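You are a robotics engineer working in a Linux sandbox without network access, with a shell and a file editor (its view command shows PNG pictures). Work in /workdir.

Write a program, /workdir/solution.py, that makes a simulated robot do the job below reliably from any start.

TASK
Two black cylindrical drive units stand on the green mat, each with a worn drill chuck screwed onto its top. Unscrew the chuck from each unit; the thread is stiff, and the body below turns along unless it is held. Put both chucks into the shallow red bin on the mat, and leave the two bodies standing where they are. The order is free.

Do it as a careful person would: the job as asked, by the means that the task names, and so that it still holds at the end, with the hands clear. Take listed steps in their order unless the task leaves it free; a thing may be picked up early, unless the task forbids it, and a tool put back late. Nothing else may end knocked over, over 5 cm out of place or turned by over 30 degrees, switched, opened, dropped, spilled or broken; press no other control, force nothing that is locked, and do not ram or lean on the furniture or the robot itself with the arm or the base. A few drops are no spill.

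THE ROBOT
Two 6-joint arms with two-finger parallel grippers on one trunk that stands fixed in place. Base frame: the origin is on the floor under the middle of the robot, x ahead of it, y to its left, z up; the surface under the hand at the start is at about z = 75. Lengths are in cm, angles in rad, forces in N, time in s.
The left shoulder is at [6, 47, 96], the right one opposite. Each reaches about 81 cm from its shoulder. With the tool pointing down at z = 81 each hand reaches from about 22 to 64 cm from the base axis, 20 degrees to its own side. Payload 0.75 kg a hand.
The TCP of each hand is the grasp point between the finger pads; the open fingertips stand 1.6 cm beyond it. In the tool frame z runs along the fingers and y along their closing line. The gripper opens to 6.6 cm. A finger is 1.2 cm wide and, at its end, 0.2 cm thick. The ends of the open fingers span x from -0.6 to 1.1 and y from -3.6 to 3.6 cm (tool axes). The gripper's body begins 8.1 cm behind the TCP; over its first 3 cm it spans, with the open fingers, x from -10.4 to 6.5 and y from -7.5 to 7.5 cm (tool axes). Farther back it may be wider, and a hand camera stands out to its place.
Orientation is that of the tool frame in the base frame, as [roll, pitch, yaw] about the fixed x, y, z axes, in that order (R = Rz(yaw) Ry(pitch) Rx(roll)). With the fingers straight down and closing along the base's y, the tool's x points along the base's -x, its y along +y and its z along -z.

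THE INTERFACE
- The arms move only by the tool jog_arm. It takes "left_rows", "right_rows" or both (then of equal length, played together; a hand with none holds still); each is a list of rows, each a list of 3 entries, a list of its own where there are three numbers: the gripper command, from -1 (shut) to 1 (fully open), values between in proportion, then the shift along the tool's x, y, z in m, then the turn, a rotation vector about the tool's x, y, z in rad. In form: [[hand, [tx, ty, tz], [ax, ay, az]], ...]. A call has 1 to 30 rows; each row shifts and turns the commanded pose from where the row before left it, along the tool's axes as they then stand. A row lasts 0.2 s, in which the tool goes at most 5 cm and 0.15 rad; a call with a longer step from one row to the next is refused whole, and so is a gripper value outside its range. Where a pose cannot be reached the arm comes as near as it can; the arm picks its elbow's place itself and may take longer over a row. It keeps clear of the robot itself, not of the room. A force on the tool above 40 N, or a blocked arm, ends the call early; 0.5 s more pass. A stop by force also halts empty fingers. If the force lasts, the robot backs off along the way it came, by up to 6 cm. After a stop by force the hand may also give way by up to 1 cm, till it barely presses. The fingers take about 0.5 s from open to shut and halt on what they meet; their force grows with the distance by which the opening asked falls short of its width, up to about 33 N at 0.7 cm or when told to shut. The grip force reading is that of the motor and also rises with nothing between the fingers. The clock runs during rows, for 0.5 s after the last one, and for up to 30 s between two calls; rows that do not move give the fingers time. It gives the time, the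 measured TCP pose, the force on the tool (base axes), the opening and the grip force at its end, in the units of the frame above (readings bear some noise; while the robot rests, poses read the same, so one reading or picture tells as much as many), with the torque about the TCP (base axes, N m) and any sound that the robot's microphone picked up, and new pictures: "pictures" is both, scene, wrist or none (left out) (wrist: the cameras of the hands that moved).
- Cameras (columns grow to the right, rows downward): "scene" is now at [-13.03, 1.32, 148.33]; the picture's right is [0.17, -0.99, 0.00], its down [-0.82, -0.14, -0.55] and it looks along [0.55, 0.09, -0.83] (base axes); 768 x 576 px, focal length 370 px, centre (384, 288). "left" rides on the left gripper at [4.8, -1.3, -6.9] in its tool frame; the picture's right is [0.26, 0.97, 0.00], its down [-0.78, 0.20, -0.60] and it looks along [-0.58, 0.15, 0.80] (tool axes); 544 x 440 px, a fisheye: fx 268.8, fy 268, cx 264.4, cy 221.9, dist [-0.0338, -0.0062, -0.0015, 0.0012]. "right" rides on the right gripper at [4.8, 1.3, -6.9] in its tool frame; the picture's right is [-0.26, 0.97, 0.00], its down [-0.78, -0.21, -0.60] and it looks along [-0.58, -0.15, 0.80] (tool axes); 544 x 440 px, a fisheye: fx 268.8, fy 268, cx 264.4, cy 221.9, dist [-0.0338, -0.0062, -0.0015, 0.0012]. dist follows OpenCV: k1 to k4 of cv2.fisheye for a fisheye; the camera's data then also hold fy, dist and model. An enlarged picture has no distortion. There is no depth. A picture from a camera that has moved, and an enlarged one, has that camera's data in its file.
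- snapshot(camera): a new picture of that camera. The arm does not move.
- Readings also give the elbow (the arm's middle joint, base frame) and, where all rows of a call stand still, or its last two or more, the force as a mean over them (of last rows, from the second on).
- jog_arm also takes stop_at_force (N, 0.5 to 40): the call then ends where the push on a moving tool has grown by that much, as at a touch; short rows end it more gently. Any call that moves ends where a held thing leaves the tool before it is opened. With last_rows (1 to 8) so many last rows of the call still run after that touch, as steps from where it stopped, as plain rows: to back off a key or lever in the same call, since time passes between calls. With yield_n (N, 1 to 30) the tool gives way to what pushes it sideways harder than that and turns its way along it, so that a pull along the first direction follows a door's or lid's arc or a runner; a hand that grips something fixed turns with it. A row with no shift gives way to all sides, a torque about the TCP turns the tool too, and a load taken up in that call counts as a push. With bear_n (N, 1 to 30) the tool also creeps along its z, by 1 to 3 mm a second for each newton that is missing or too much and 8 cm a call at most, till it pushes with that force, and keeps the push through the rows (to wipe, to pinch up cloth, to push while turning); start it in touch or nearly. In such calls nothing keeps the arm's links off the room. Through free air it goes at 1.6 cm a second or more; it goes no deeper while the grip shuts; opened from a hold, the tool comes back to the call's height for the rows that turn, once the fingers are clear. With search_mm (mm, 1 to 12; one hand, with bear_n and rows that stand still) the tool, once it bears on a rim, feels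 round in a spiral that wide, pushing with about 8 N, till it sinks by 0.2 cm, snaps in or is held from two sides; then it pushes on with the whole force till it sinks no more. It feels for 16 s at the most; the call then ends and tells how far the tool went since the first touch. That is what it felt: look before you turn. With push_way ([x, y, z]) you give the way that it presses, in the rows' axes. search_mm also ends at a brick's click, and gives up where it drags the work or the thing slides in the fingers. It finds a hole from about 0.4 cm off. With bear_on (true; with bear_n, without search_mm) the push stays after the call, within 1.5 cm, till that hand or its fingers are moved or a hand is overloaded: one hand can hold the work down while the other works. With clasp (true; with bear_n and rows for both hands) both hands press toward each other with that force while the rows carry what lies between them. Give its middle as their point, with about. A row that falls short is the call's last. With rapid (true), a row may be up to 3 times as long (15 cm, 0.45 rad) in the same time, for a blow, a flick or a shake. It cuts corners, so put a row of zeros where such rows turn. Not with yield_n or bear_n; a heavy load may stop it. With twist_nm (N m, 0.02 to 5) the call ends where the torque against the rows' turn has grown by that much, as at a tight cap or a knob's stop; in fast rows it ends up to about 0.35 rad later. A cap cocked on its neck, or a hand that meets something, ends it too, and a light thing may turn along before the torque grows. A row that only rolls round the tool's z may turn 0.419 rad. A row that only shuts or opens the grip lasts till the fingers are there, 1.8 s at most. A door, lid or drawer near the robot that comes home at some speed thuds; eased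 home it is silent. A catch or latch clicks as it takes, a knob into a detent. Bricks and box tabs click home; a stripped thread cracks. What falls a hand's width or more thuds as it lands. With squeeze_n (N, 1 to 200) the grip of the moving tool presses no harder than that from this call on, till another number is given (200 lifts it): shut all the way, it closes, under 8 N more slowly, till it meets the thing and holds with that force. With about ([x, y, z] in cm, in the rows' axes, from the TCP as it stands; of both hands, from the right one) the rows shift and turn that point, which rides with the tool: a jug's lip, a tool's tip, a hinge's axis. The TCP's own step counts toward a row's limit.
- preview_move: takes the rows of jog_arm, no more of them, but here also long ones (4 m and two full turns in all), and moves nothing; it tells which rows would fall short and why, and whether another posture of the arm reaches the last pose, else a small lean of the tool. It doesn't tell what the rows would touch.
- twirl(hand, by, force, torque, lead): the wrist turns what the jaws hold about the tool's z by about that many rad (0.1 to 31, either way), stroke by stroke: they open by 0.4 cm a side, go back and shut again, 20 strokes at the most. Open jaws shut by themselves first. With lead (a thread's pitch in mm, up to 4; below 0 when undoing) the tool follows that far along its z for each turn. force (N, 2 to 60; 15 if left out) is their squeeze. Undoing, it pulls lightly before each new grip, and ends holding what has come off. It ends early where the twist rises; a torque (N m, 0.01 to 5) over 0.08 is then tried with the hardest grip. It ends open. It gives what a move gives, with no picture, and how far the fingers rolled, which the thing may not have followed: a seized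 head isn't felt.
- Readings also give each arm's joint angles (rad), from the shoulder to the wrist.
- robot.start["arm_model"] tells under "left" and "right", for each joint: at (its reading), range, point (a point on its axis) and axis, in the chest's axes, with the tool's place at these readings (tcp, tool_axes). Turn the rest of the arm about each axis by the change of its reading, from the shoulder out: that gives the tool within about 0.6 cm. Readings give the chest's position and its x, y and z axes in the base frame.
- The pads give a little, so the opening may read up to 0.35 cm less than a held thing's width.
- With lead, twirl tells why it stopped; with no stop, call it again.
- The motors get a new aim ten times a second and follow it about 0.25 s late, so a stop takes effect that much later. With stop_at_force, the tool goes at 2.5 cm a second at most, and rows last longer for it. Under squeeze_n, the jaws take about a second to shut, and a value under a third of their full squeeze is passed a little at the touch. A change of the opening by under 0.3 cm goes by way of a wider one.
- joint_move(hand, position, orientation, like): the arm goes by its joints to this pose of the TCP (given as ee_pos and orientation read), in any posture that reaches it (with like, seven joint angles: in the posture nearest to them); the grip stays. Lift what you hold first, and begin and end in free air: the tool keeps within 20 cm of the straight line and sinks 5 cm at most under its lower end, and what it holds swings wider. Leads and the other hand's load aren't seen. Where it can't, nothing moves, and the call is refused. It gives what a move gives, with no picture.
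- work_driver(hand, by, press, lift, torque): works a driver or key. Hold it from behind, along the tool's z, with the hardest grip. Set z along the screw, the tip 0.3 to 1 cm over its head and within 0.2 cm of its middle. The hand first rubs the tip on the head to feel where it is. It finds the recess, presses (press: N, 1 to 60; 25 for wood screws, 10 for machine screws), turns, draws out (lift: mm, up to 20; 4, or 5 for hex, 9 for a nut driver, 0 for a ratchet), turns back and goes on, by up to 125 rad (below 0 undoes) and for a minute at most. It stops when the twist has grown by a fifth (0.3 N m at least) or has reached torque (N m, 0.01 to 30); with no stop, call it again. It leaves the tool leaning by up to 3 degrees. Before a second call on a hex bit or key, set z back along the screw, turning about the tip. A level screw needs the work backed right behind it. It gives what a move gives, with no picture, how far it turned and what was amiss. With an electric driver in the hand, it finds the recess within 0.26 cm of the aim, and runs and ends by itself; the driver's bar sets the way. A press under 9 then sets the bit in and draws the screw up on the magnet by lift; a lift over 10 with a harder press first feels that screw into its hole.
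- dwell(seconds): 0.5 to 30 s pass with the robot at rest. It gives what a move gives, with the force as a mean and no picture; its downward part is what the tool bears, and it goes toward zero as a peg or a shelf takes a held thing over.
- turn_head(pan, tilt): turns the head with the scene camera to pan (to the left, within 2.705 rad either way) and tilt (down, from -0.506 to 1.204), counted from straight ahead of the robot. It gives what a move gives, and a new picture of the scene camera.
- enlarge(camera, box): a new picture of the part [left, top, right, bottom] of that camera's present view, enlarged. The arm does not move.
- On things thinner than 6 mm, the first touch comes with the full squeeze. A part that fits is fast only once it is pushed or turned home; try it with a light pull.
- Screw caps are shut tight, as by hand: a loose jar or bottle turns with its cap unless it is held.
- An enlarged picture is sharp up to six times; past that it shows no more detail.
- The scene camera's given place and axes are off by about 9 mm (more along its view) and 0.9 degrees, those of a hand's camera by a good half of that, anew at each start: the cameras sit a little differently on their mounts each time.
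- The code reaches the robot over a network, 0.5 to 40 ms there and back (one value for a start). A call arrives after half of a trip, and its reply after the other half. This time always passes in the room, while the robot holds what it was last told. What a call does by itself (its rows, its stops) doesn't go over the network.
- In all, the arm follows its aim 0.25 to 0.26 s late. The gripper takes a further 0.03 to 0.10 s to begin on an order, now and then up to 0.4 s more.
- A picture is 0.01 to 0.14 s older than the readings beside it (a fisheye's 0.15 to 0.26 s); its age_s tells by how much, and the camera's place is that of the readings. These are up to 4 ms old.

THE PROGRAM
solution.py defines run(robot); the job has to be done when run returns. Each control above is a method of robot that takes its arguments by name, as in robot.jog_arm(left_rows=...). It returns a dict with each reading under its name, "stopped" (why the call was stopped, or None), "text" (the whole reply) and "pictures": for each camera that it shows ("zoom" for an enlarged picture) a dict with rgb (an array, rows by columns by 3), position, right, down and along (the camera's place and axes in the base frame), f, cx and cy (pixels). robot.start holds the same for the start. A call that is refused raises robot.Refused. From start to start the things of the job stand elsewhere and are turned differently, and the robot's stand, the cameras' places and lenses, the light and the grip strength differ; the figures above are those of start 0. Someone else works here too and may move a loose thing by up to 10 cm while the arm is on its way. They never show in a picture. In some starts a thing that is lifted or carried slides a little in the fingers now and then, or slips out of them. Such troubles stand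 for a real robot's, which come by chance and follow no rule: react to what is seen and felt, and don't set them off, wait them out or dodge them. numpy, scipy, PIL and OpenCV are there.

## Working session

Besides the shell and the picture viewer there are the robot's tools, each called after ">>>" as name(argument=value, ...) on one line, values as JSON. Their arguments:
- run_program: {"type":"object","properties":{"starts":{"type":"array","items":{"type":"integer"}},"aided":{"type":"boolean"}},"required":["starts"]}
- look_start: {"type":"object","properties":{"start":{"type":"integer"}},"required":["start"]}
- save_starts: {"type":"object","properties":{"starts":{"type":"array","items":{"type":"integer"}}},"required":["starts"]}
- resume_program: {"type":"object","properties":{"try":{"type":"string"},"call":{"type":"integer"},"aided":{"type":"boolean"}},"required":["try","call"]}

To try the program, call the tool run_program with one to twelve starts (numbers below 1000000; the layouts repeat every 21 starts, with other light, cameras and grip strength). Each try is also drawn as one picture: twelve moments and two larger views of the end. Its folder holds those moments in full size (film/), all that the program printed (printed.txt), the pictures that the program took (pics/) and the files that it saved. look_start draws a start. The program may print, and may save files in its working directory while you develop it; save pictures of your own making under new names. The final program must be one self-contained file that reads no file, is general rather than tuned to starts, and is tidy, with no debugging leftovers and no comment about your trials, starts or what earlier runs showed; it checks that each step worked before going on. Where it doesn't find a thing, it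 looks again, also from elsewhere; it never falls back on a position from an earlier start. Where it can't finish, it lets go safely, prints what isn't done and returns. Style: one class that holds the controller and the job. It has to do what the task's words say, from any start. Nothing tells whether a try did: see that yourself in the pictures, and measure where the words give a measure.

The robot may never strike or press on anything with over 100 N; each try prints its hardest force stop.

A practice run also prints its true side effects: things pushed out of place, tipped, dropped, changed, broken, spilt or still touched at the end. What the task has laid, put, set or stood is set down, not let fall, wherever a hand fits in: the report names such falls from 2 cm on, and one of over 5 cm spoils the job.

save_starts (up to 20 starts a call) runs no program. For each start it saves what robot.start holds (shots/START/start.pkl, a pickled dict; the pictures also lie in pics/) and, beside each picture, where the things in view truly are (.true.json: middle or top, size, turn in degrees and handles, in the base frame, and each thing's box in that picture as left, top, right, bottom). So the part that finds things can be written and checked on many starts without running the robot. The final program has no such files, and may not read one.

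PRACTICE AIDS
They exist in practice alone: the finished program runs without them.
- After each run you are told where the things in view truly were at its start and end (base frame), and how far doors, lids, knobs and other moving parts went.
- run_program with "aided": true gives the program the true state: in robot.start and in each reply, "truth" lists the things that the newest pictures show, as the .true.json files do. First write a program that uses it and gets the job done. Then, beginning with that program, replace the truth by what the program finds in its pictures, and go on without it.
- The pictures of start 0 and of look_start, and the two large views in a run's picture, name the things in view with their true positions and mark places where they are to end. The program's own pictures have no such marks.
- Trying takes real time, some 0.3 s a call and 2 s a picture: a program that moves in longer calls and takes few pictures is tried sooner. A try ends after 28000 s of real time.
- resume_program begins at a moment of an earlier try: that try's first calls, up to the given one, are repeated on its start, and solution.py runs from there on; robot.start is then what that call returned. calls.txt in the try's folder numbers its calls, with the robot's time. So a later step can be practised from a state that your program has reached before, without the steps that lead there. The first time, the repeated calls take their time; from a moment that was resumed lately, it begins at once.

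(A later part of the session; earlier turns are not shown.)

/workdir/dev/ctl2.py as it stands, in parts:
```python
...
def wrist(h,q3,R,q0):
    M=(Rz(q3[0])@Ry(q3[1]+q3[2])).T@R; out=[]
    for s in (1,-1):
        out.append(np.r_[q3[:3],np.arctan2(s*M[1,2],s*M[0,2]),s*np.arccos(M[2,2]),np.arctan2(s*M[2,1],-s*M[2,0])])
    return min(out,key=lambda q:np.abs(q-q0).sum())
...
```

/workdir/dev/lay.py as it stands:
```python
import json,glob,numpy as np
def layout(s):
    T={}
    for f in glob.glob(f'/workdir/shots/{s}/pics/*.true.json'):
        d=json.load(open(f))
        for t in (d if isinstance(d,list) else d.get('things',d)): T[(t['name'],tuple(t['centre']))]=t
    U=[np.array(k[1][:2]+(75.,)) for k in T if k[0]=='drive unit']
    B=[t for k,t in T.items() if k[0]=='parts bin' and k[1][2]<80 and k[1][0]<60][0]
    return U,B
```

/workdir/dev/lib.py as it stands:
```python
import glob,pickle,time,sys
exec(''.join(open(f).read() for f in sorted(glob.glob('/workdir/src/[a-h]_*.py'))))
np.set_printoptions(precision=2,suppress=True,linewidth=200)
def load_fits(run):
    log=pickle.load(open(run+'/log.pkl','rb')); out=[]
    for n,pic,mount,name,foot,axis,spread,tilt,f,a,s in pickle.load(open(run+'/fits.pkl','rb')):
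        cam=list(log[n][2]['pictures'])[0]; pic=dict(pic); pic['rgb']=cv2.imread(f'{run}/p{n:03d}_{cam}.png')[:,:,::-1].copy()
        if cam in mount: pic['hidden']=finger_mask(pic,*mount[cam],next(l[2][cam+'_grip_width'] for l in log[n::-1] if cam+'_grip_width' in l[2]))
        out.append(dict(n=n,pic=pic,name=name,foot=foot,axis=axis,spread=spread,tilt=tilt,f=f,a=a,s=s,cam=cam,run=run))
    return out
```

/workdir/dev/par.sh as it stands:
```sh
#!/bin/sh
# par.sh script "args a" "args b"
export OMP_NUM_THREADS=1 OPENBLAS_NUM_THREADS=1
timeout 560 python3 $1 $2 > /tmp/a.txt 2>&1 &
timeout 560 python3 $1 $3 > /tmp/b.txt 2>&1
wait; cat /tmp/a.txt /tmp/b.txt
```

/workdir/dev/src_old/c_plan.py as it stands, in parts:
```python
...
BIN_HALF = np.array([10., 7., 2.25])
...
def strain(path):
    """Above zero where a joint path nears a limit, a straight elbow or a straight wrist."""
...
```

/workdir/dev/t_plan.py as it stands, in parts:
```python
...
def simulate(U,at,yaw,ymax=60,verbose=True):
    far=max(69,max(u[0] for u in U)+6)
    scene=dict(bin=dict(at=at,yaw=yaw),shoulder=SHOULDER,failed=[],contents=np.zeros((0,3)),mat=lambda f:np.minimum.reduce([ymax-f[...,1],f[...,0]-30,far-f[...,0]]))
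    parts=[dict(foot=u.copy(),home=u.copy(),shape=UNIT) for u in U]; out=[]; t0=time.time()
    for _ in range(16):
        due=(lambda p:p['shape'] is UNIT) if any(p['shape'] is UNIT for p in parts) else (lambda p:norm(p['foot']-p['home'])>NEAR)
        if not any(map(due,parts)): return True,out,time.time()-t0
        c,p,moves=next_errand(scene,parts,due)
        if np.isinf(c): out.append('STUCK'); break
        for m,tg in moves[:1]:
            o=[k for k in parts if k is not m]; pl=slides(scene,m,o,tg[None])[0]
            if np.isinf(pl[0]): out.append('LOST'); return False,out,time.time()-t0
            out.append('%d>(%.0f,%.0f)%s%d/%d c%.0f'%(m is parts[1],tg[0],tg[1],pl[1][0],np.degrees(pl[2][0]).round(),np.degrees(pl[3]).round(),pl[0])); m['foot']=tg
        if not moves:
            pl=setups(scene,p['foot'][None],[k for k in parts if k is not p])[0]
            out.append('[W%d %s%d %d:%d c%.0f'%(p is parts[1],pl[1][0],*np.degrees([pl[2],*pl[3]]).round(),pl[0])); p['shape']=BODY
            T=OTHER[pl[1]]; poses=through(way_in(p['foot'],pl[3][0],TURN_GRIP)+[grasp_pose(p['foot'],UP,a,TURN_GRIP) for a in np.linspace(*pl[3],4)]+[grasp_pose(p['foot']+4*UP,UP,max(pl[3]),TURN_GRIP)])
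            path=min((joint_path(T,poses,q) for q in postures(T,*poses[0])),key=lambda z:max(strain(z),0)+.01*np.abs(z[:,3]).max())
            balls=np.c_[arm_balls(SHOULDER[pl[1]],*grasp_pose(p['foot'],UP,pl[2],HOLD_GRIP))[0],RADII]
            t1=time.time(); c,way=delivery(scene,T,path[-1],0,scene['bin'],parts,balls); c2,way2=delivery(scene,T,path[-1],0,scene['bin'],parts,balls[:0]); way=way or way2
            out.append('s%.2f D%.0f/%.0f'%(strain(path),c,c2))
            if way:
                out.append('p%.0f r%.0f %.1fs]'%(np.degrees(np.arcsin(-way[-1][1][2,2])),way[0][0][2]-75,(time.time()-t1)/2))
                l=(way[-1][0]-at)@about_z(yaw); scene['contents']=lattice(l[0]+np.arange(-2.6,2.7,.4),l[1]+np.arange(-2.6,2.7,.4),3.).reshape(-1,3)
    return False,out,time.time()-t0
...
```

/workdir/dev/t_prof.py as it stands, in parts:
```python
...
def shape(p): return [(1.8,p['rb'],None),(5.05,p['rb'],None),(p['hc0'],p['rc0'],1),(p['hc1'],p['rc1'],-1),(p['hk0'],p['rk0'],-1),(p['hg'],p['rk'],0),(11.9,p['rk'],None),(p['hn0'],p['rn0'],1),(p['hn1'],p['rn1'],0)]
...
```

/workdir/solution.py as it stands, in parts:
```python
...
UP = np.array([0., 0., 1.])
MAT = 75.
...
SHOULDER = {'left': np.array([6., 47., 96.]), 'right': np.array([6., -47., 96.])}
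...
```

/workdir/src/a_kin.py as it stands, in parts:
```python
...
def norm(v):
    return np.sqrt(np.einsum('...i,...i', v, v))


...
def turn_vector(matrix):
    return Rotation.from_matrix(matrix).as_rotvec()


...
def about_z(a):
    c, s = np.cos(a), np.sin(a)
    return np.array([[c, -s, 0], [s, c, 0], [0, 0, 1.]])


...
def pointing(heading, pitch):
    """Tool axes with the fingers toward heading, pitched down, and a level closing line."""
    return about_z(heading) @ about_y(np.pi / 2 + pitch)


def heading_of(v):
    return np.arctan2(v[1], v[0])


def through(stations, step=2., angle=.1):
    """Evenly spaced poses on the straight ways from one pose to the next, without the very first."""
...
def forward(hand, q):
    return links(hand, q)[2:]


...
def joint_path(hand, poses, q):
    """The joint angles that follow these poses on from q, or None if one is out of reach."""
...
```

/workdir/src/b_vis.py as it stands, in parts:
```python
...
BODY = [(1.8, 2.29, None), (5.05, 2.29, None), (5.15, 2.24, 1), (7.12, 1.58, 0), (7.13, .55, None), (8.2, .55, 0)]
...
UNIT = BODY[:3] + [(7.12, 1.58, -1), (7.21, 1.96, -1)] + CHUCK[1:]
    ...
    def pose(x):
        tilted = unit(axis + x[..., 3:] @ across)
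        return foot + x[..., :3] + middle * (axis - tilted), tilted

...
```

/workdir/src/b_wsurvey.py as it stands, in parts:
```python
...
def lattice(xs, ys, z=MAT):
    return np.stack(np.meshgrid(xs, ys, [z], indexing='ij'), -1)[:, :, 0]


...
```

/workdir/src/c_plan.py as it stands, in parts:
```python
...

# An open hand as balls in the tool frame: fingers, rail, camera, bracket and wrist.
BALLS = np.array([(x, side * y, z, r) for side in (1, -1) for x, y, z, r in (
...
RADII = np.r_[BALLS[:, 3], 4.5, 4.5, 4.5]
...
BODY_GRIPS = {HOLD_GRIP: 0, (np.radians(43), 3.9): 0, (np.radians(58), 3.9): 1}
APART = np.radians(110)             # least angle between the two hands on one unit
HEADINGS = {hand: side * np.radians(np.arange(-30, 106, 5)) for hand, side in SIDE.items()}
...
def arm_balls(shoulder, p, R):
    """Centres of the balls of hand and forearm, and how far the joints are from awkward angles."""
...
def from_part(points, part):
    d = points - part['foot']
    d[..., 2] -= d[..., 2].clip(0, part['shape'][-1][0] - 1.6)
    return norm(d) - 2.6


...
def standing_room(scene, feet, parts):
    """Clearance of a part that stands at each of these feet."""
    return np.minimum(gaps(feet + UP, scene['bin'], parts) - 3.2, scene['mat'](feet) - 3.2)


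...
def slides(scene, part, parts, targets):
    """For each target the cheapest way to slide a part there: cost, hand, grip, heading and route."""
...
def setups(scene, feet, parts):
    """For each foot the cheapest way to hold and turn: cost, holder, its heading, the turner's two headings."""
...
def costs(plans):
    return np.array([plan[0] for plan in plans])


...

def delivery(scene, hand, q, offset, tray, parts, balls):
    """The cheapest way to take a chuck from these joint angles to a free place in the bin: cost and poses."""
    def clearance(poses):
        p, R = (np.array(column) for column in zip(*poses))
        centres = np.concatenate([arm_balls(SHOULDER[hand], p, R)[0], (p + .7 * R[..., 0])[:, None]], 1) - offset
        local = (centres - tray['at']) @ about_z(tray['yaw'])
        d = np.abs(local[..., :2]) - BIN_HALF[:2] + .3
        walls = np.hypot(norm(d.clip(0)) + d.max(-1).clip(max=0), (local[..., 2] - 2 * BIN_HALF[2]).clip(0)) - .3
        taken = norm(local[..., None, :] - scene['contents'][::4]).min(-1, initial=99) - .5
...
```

```bash
cd /workdir; cat > /tmp/d3.py <<'EOF'
exec(open('/workdir/dev/lib.py').read()); sys.path.insert(0,'/workdir/dev')
from lay import layout
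U,B=layout(3); print(U,B['centre'],B['yaw']); at=np.r_[B['centre'][:2],MAT]; far=69
scene=dict(bin=dict(at=at,yaw=np.radians(B['yaw'])),shoulder=SHOULDER,failed=[],mat=lambda f:np.minimum.reduce([55-f[...,1],f[...,0]-30,far-f[...,0]]))
P=[dict(foot=u.copy(),home=u.copy(),shape=UNIT) for u in U]; P[1].update(foot=np.array([53.5,-1.5,75]),shape=BODY)
spots=lattice(np.arange(40,62,CELL),np.arange(-12,13,CELL)); sh=spots.shape[:2]; S=spots.reshape(-1,3)
np.set_printoptions(precision=0)
print(np.where(standing_room(scene,S,[])>1.8,costs(setups(scene,S,[])),np.inf).reshape(sh)[::-1,::-1])
print(costs(slides(scene,P[0],[],S)).reshape(sh)[::-1,::-1])
parks=lattice(np.arange(40,73,3.),np.arange(-39,40,3.)); print(costs(slides(scene,P[1],[P[0]],parks.reshape(-1,3))).reshape(parks.shape[:2])[::-1,::-1])
EOF
python3 /tmp/d3.py
```

```text
[array([55.5, 18. , 75. ]), array([55.5,  5. , 75. ])] [40.8, 3.3, 77.3] -111.0
[[ inf  inf  inf  inf  inf  inf 125.  60.  57.  75. 116.  inf  inf  inf  inf  inf  inf]
 [ inf  inf  inf  inf  inf  74.  52.  31.  31.  40.  65.  75.  inf  inf  inf  inf  inf]
 [ inf  inf  inf  inf  inf  48.  30.  24.  20.  25.  31.  56. 117.  inf  inf  inf  inf]
 [ inf  inf  inf  inf  inf  52.  37.  18.  15.  17.  21.  34.  56. 106.  inf  inf  inf]
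 [ inf  inf  inf  inf  inf  inf  48.  33.  17.  11.  15.  23.  36.  63.  inf  inf  inf]
 [ inf  inf  inf  inf  inf  inf  inf  50.  31.  18.  11.  12.  23.  33.  70.  inf  inf]
 [ inf  inf  inf  inf  inf  inf  inf  inf  inf  44.  25.  14.  14.  23.  38.  72.  inf]
 [ inf  inf  inf  inf  inf  inf  inf  inf  inf  inf  inf  inf  28.  22.  26.  46.  87.]
 [ inf  inf  inf  inf  inf  inf  inf  inf  inf  inf  inf  inf  inf  inf  45.  33.  55.]
 [ inf  inf  inf  inf  inf  inf  inf  inf  inf  inf  inf  inf  inf  inf  inf  inf  32.]
 [ inf  inf  inf  inf  inf  inf  inf  inf  inf  inf  inf  inf  inf  inf  inf  inf  inf]
 [ inf  inf  inf  inf  inf  inf  inf  inf  inf  inf  inf  inf  inf  inf  inf  inf  inf]
 [ inf  inf  inf  inf  inf  inf  inf  inf  inf  inf  inf  inf  inf  inf  inf  inf  inf]
 [ inf  inf  inf  inf  inf  inf  inf  inf  inf  inf  inf  inf  inf  inf  inf  inf  inf]
 [ inf  inf  inf  inf  inf  inf  inf  inf  inf  inf  inf  inf  inf  inf  inf  inf  inf]]
[[12. 12. 12. 13. 13. 19. 19. 20. 21. 28. inf inf inf inf inf inf inf]
 [12. 12. 14. 16. 14. 14. 17. 20. 20. 20. 25. 40. inf inf inf inf inf]
 [12. 15. 18. 18. 19. 19. 19. 20. 20. 21. 22. 25. 37. inf inf inf inf]
 [17. 18. 18. 18. 19. 19. 19. 19. 20. 20. 21. 25. 33. 39. inf inf inf]
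 [18. 19. 19. 19. 19. 19. 19. 23. 22. 21. 23. 22. 24. 37. 52. inf inf]
 [21. 23. 23. 22. 21. 20. 20. 23. 23. 25. 24. 23. 25. 24. 36. inf inf]
 [23. 26. 26. 26. 24. 23. 24. 27. 27. 26. 26. 27. 26. 28. 27. 36. 73.]
 [26. 28. 30. 29. 28. 27. 29. 30. 30. 29. 28. 29. 29. 29. 30. 30. 39.]
 [30. 31. 33. 33. 31. 31. 34. 34. 34. 33. 32. 31. 31. 30. 31. 31. 32.]
 [33. 35. 36. 36. 35. 37. 38. 37. 37. 36. 36. 35. 34. 34. 33. 32. 33.]
 [37. 38. 40. 40. 39. 42. 42. 41. 41. 40. 39. 39. 38. 37. 37. 36. 35.]
 [40. 42. 43. 44. 43. 46. 45. 45. 45. 43. 43. 42. 41. 41. 40. 40. 39.]
 [44. 46. 47. 47. 49. 50. 49. 48. 48. 47. 46. 46. 45. 45. 44. 43. 41.]
 [48. 49. 51. 51. 54. 54. 53. 52. 52. 51. 50. 50. 49. 48. 48. 45. 42.]
 [51. 53. 54. 56. 57. 57. 56. 56. 55. 54. 54. 53. 52. 52. 48. 45. 41.]]
[[inf inf inf inf inf inf inf inf inf inf inf inf inf inf inf inf inf inf inf inf inf inf inf inf inf inf inf]
 [inf inf inf inf inf inf inf inf inf inf inf inf inf inf inf inf inf inf inf inf inf inf inf inf inf inf inf]
 [inf inf inf inf inf inf inf inf inf inf inf inf inf inf inf inf 41. 31. 22. 22. 23. 23. 24. 24. 25. 26. 26.]
 [inf inf inf inf inf inf inf inf inf inf inf inf inf inf 47. 30. 27. 20. 21. 21. 22. 22. 23. 25. 26. 27. 27.]
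 [inf inf inf inf inf inf inf inf inf inf inf 60. 63. 36. 27. 21. 19. 17. 18. 18. 19. 20. 20. 22. 27. 27. 28.]
 [inf inf inf inf inf inf inf inf inf inf inf inf 37. 31. 17. 16. 16. 17. 18. 18. 19. 19. 20. 21. 21. 26. 28.]
 [inf inf inf inf inf inf inf inf inf inf inf inf inf 47. 34. 19. 16. 17. 18. 18. 19. 19. 20. 21. 21. 22. 26.]
 [inf inf inf inf inf inf inf inf inf inf inf inf inf inf inf inf 39. 17. 18. 18. 19. 20. 20. 21. 21. 22. 23.]
 [inf inf inf inf inf inf inf inf inf inf inf inf inf inf inf inf inf 21. 18. 19. 19. 20. 20. 21. 22. 22. 23.]
 [inf inf inf inf inf inf inf inf inf inf inf inf inf inf inf inf inf 23. 19. 19. 19. 20. 21. 21. 22. 22. 23.]
 [inf inf inf inf inf inf inf inf inf inf inf inf inf inf inf inf 63. 23. 19. 20. 20. 20. 21. 21. 22. 23. 23.]]
```

```bash
cd /workdir; python3 - <<'EOF'
s=open('src/c_plan.py').read()
old=s[s.index('# An open hand as balls'):s.index('RADII =')]
s=s.replace(old,'''# An open hand as balls in the tool frame: the fingers' outer edges, rail, camera, bracket and wrist.
BALLS = np.array([(x, side * y, z, r) for x, y, z, r in (
    (.5, 3.4, 1.1, .5), (.9, 4.3, -1.3, .7), (1.4, 5.2, -3.6, .9), (2.1, 5.4, -5.2, 1.1),
    (0, 5.5, -8.4, 2.7), (0, 2., -8.8, 3.3), (5.3, 1.4, -7.6, 1.2)) for side in (1, -1)]
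    + [(-5, 0, -10.7, 2.), (-8.7, 0, -11, 3.), (0, 0, -14, 3.8)])
''')
i=s.index('def delivery')
s=s[:i]+'''def delivery(scene, hand, q, offset, parts, balls):
    """The cheapest way to take a chuck from these joint angles to a free place in the bin: cost and poses."""
    def crowding(poses):
        p, R = (np.array(column) for column in zip(*poses))
        centres = np.concatenate([arm_balls(SHOULDER[hand], p, R)[0], (p + .7 * R[..., 0])[:, None]], 1) - offset
        centres[:, :8] -= np.sign(BALLS[:8, 1:2]) * R[:, None, :, 1] * (1 - RELEASE) * 1.65
        local = (centres - tray['at']) @ about_z(tray['yaw'])
        d = np.abs(local[..., :2]) - BIN_HALF[:2] + .3
        walls = np.hypot(norm(d.clip(0)) + d.max(-1).clip(max=0), (local[..., 2] - 2 * BIN_HALF[2]).clip(0)) - .3
        taken = norm(local[..., None, :] - scene['contents'][::4]).min(-1, initial=99)
        arm = (norm(centres[..., None, :] - balls[:, :3]) - balls[:, 3]).min(-1, initial=99) - .5
        gap = np.minimum.reduce([walls, taken, arm] + [from_part(centres, part) for part in parts]) - np.r_[RADII, 2.6]
        return 8 * max(2 - gap.min(), 0) ** 2

    tray, start, options = scene['bin'], forward(hand, q), []
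    for along in (-5.5, -4, -2, 2, 4, 5.5):
        spot = tray['at'] + offset + along * about_z(tray['yaw'])[:, 0]
        for heading in heading_of(spot - SHOULDER[hand]) + np.radians(np.arange(-75, 76, 15)):
            for pitch in np.radians([45, 60, 75]):
                down = spot + about_z(heading) @ [-.3, 0, BIN_FLOOR + 3.6], pointing(heading, pitch)
                hover = down[0] + 8 * UP, down[1]
                options.append((crowding(through([hover, down], 3)) + 2 * (5.5 - abs(along)), hover, down))
    best = np.inf, None
    for cost, hover, down in sorted(options, key=lambda option: option[0]):
        cost += .1 * norm(hover[0] - start[0]) + 2 * norm(turn_vector(start[1].T @ hover[1]))
        for rise in (0, 7):
            if cost + rise < best[0]:
                over = [(np.r_[pose[0][:2], max(start[0][2], hover[0][2]) + rise], pose[1]) for pose in (start, hover)]
                poses = through([start, *over, hover, down], 3, .15)
                bad = strain(joint_path(hand, poses, q))
                if bad < .1:
                    total = cost + rise + 100 * max(bad + .05, 0) + crowding(poses[5:-3] or poses)
                    best = min(best, (total, [*over, hover, down]), key=lambda plan: plan[0])
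    return best
'''
s=s.replace("APART = np","RELEASE = .6                        # how far the jaws open in the bin\nAPART = np")
open('src/c_plan.py','w').write(s)
s=open('dev/t_plan.py').read()
s=s.replace("0,scene['bin'],parts,balls","0,parts,balls").replace("np.arange(-2.6,2.7,.4)","np.arange(-2.4,2.5,.4)").replace("'p%.0f r%.0f %.1fs]'%(np.degrees(np.arcsin(-way[-1][1][2,2])),way[0][0][2]-75,(time.time()-t1)/2)","'p%.0f r%.0f]'%(np.degrees(np.arcsin(-way[-1][1][2,2])),way[0][0][2]-75)")
open('dev/t_plan.py','w').write(s)
EOF
dev/par.sh dev/t_plan.py "$(seq 0 10)" "$(seq 11 20)"
```

```text
0 True 37s 1>(49,-6)r24/60 c12 [W1 r105 -75:-30 c9 s-0.11 D7/7 p75 r15] 1>(40,-12)r24/70 c12 0>(55,-3)l25/-70 c18 [W0 r85 -80:-40 c15 s-0.00 D14/14 p75 r15] 0>(60,5)l43/-60 c24 1>(60,-4)r24/70 c15
1 True 40s 0>(44,-10)r24/100 c12 [W0 r100 -85:-40 c9 s-0.08 D8/8 p60 r15] 1>(54,2)r43/20 c15 [W1 l-90 85:40 c10 s-0.11 D5/5 p60 r15] 0>(52,-17)r24/100 c12 1>(61,-6)r43/20 c15
2 True 42s 1>(50,-6)r24/20 c11 [W1 r100 -75:-30 c10 s-0.08 D7/7 p75 r15] 1>(40,-15)r24/10 c13 0>(54,2)l25/-90 c19 [W0 r85 -90:-45 c10 s-0.10 D8/8 p45 r15] 0>(55,15)l58/-30 c22 1>(56,-6)r24/20 c14
3 True 58s 1>(52,-2)r25/70 c18 [W1 r95 -70:-30 c31 s-0.15 D6/6 p60 r15] 0>(61,2)l25/-60 c25 1>(61,18)l58/-30 c33 0>(58,0)l25/-60 c17 [W0 r70 -75:-50 c20 s-0.02 D9/9 p60 r15] 1>(61,33)l24/-50 c13 0>(56,18)l43/-60 c25 0>(46,21)l43/-60 c12 1>(56,5)l58/-30 c21 0>(56,18)l24/-60 c12
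4 True 47s [W1 r85 -95:-50 c9 s-0.26 D7/7 p75 r15] 1>(40,3)l24/10 c12 0>(54,3)l43/-70 c16 [W0 r80 -95:-50 c9 s-0.14 D12/12 p75 r15] 0>(66,29)l43/-70 c16 1>(49,6)l24/10 c12
5 True 24s [W0 l-95 85:40 c9 s-0.17 D5/5 p75 r15] 1>(42,-2)r25/-10 c24 [W1 l-70 105:60 c9 s-0.34 D8/8 p75 r15] 1>(69,-23)r43/0 c25
6 True 26s 1>(48,8)l24/-70 c11 [W1 l-105 75:30 c10 s-0.06 D7/7 p75 r15] [W0 r65 -75:-60 c33 s-0.13 D7/7 p60 r15] 1>(52,10)l24/-60 c11
7 True 20s 0>(42,12)l24/-70 c11 [W0 l-105 75:30 c10 s-0.04 D7/7 p60 r15] 0>(41,17)l24/-70 c11 [W1 l-75 80:50 c40 s-0.11 D14/14 p60 r15]
8 True 45s 1>(55,3)l43/-80 c13 [W1 r75 -90:-50 c11 s-0.13 D5/5 p75 r15] 1>(49,27)l43/-80 c17 0>(55,0)l43/-60 c16 [W0 r80 -85:-45 c11 s-0.04 D13/13 p60 r15] 0>(66,20)l43/-60 c16 1>(54,12)l24/-80 c13
9 True 64s 1>(55,0)l43/-60 c13 [W1 r80 -85:-45 c11 s-0.04 D10/10 p60 r15] 1>(40,-6)r24/70 c13 0>(54,-2)l43/-70 c16 [W0 r90 -85:-40 c9 s-0.06 D6/6 p75 r15] 0>(60,25)l43/-70 c16 1>(57,8)l58/-40 c17
10 True 27s 1>(54,-8)r43/90 c12 [W1 r95 -75:-60 c33 s-0.01 D12/12 p60 r15] 1>(50,-19)r43/90 c12 0>(56,6)l25/-60 c18 [W0 l-90 70:55 c61 s0.00 D3/3 p60 r15] 0>(63,6)l24/-60 c29
11 True 30s 1>(42,-12)r24/70 c15 [W1 r105 -75:-30 c10 s-0.09 D4/4 p60 r15] 0>(60,2)l25/-60 c18 [W0 r65 -75:-55 c42 s-0.11 D6/6 p75 r15] 1>(61,-9)r24/70 c14 0>(65,11)l43/-50 c22
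12 True 45s 1>(50,-6)r24/60 c12 [W1 r100 -80:-35 c9 s-0.08 D8/8 p60 r15] 1>(61,-18)r24/60 c13 0>(55,3)l25/-70 c21 [W0 r75 -90:-50 c15 s-0.13 D12/12 p75 r15] 0>(67,22)l58/-30 c18 1>(58,-13)r24/-20 c11
13 True 58s 0>(52,-3)r43/80 c11 [W0 l-85 90:45 c9 s-0.23 D4/4 p60 r15] 0>(40,6)l24/-70 c13 1>(54,2)r43/70 c16 [W1 l-90 85:40 c9 s-0.11 D8/8 p60 r15] 1>(59,-28)r24/80 c16 0>(57,-6)r58/50 c15
14 True 27s 0>(55,2)l43/-70 c12 [W0 l-85 80:40 c11 s-0.08 D4/4 p60 r15] 0>(59,9)l43/-70 c12 1>(55,-3)r43/80 c14 [W1 r90 -75:-35 c21 s-0.05 D7/7 p60 r15] 1>(62,-20)r43/80 c14
15 True 23s 0>(44,9)l24/-10 c11 [W0 l-105 75:30 c9 s-0.07 D3/3 p60 r15] [W1 r95 -75:-60 c37 s-0.03 D21/21 p45 r15] 0>(51,11)l24/-10 c11
16 True 18s 1>(49,-8)r24/70 c14 [W1 r105 -75:-30 c10 s-0.07 D7/7 p60 r15] 1>(64,-16)r24/70 c14 0>(56,3)l25/-80 c20 [W0 r75 -85:-50 c40 s-0.11 D12/12 p75 r15] 0>(59,5)l58/-40 c31
17 True 18s [W1 r75 -80:-50 c17 s-0.06 D6/6 p75 r15] 0>(48,4)l43/10 c17 [W0 r70 -105:-60 c9 s-0.24 D8/8 p75 r15] 0>(61,28)l43/10 c16
18 True 28s 1>(50,-6)r43/90 c14 [W1 r100 -80:-35 c10 s-0.08 D7/7 p75 r15] 1>(55,-24)r24/90 c14 0>(56,3)l24/-80 c13 [W0 l-80 75:55 c22 s-0.08 D7/7 p75 r15] 0>(60,9)l24/-80 c13
19 True 36s 1>(49,4)r43/20 c13 [W1 l-85 95:50 c9 s-0.13 D4/4 p60 r15] 1>(60,-4)r43/20 c13 0>(50,4)l24/-10 c13 [W0 l-100 80:35 c9 s-0.09 D8/8 p75 r15] 0>(62,10)l24/0 c13
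20 True 42s [W1 r95 -80:-35 c10 s-0.18 D6/6 p75 r15] 1>(40,0)r24/20 c12 0>(55,3)l25/-80 c19 [W0 r75 -90:-50 c11 s-0.13 D4/4 p60 r15] 0>(57,18)l58/-40 c17 1>(50,-1)r24/20 c12
```

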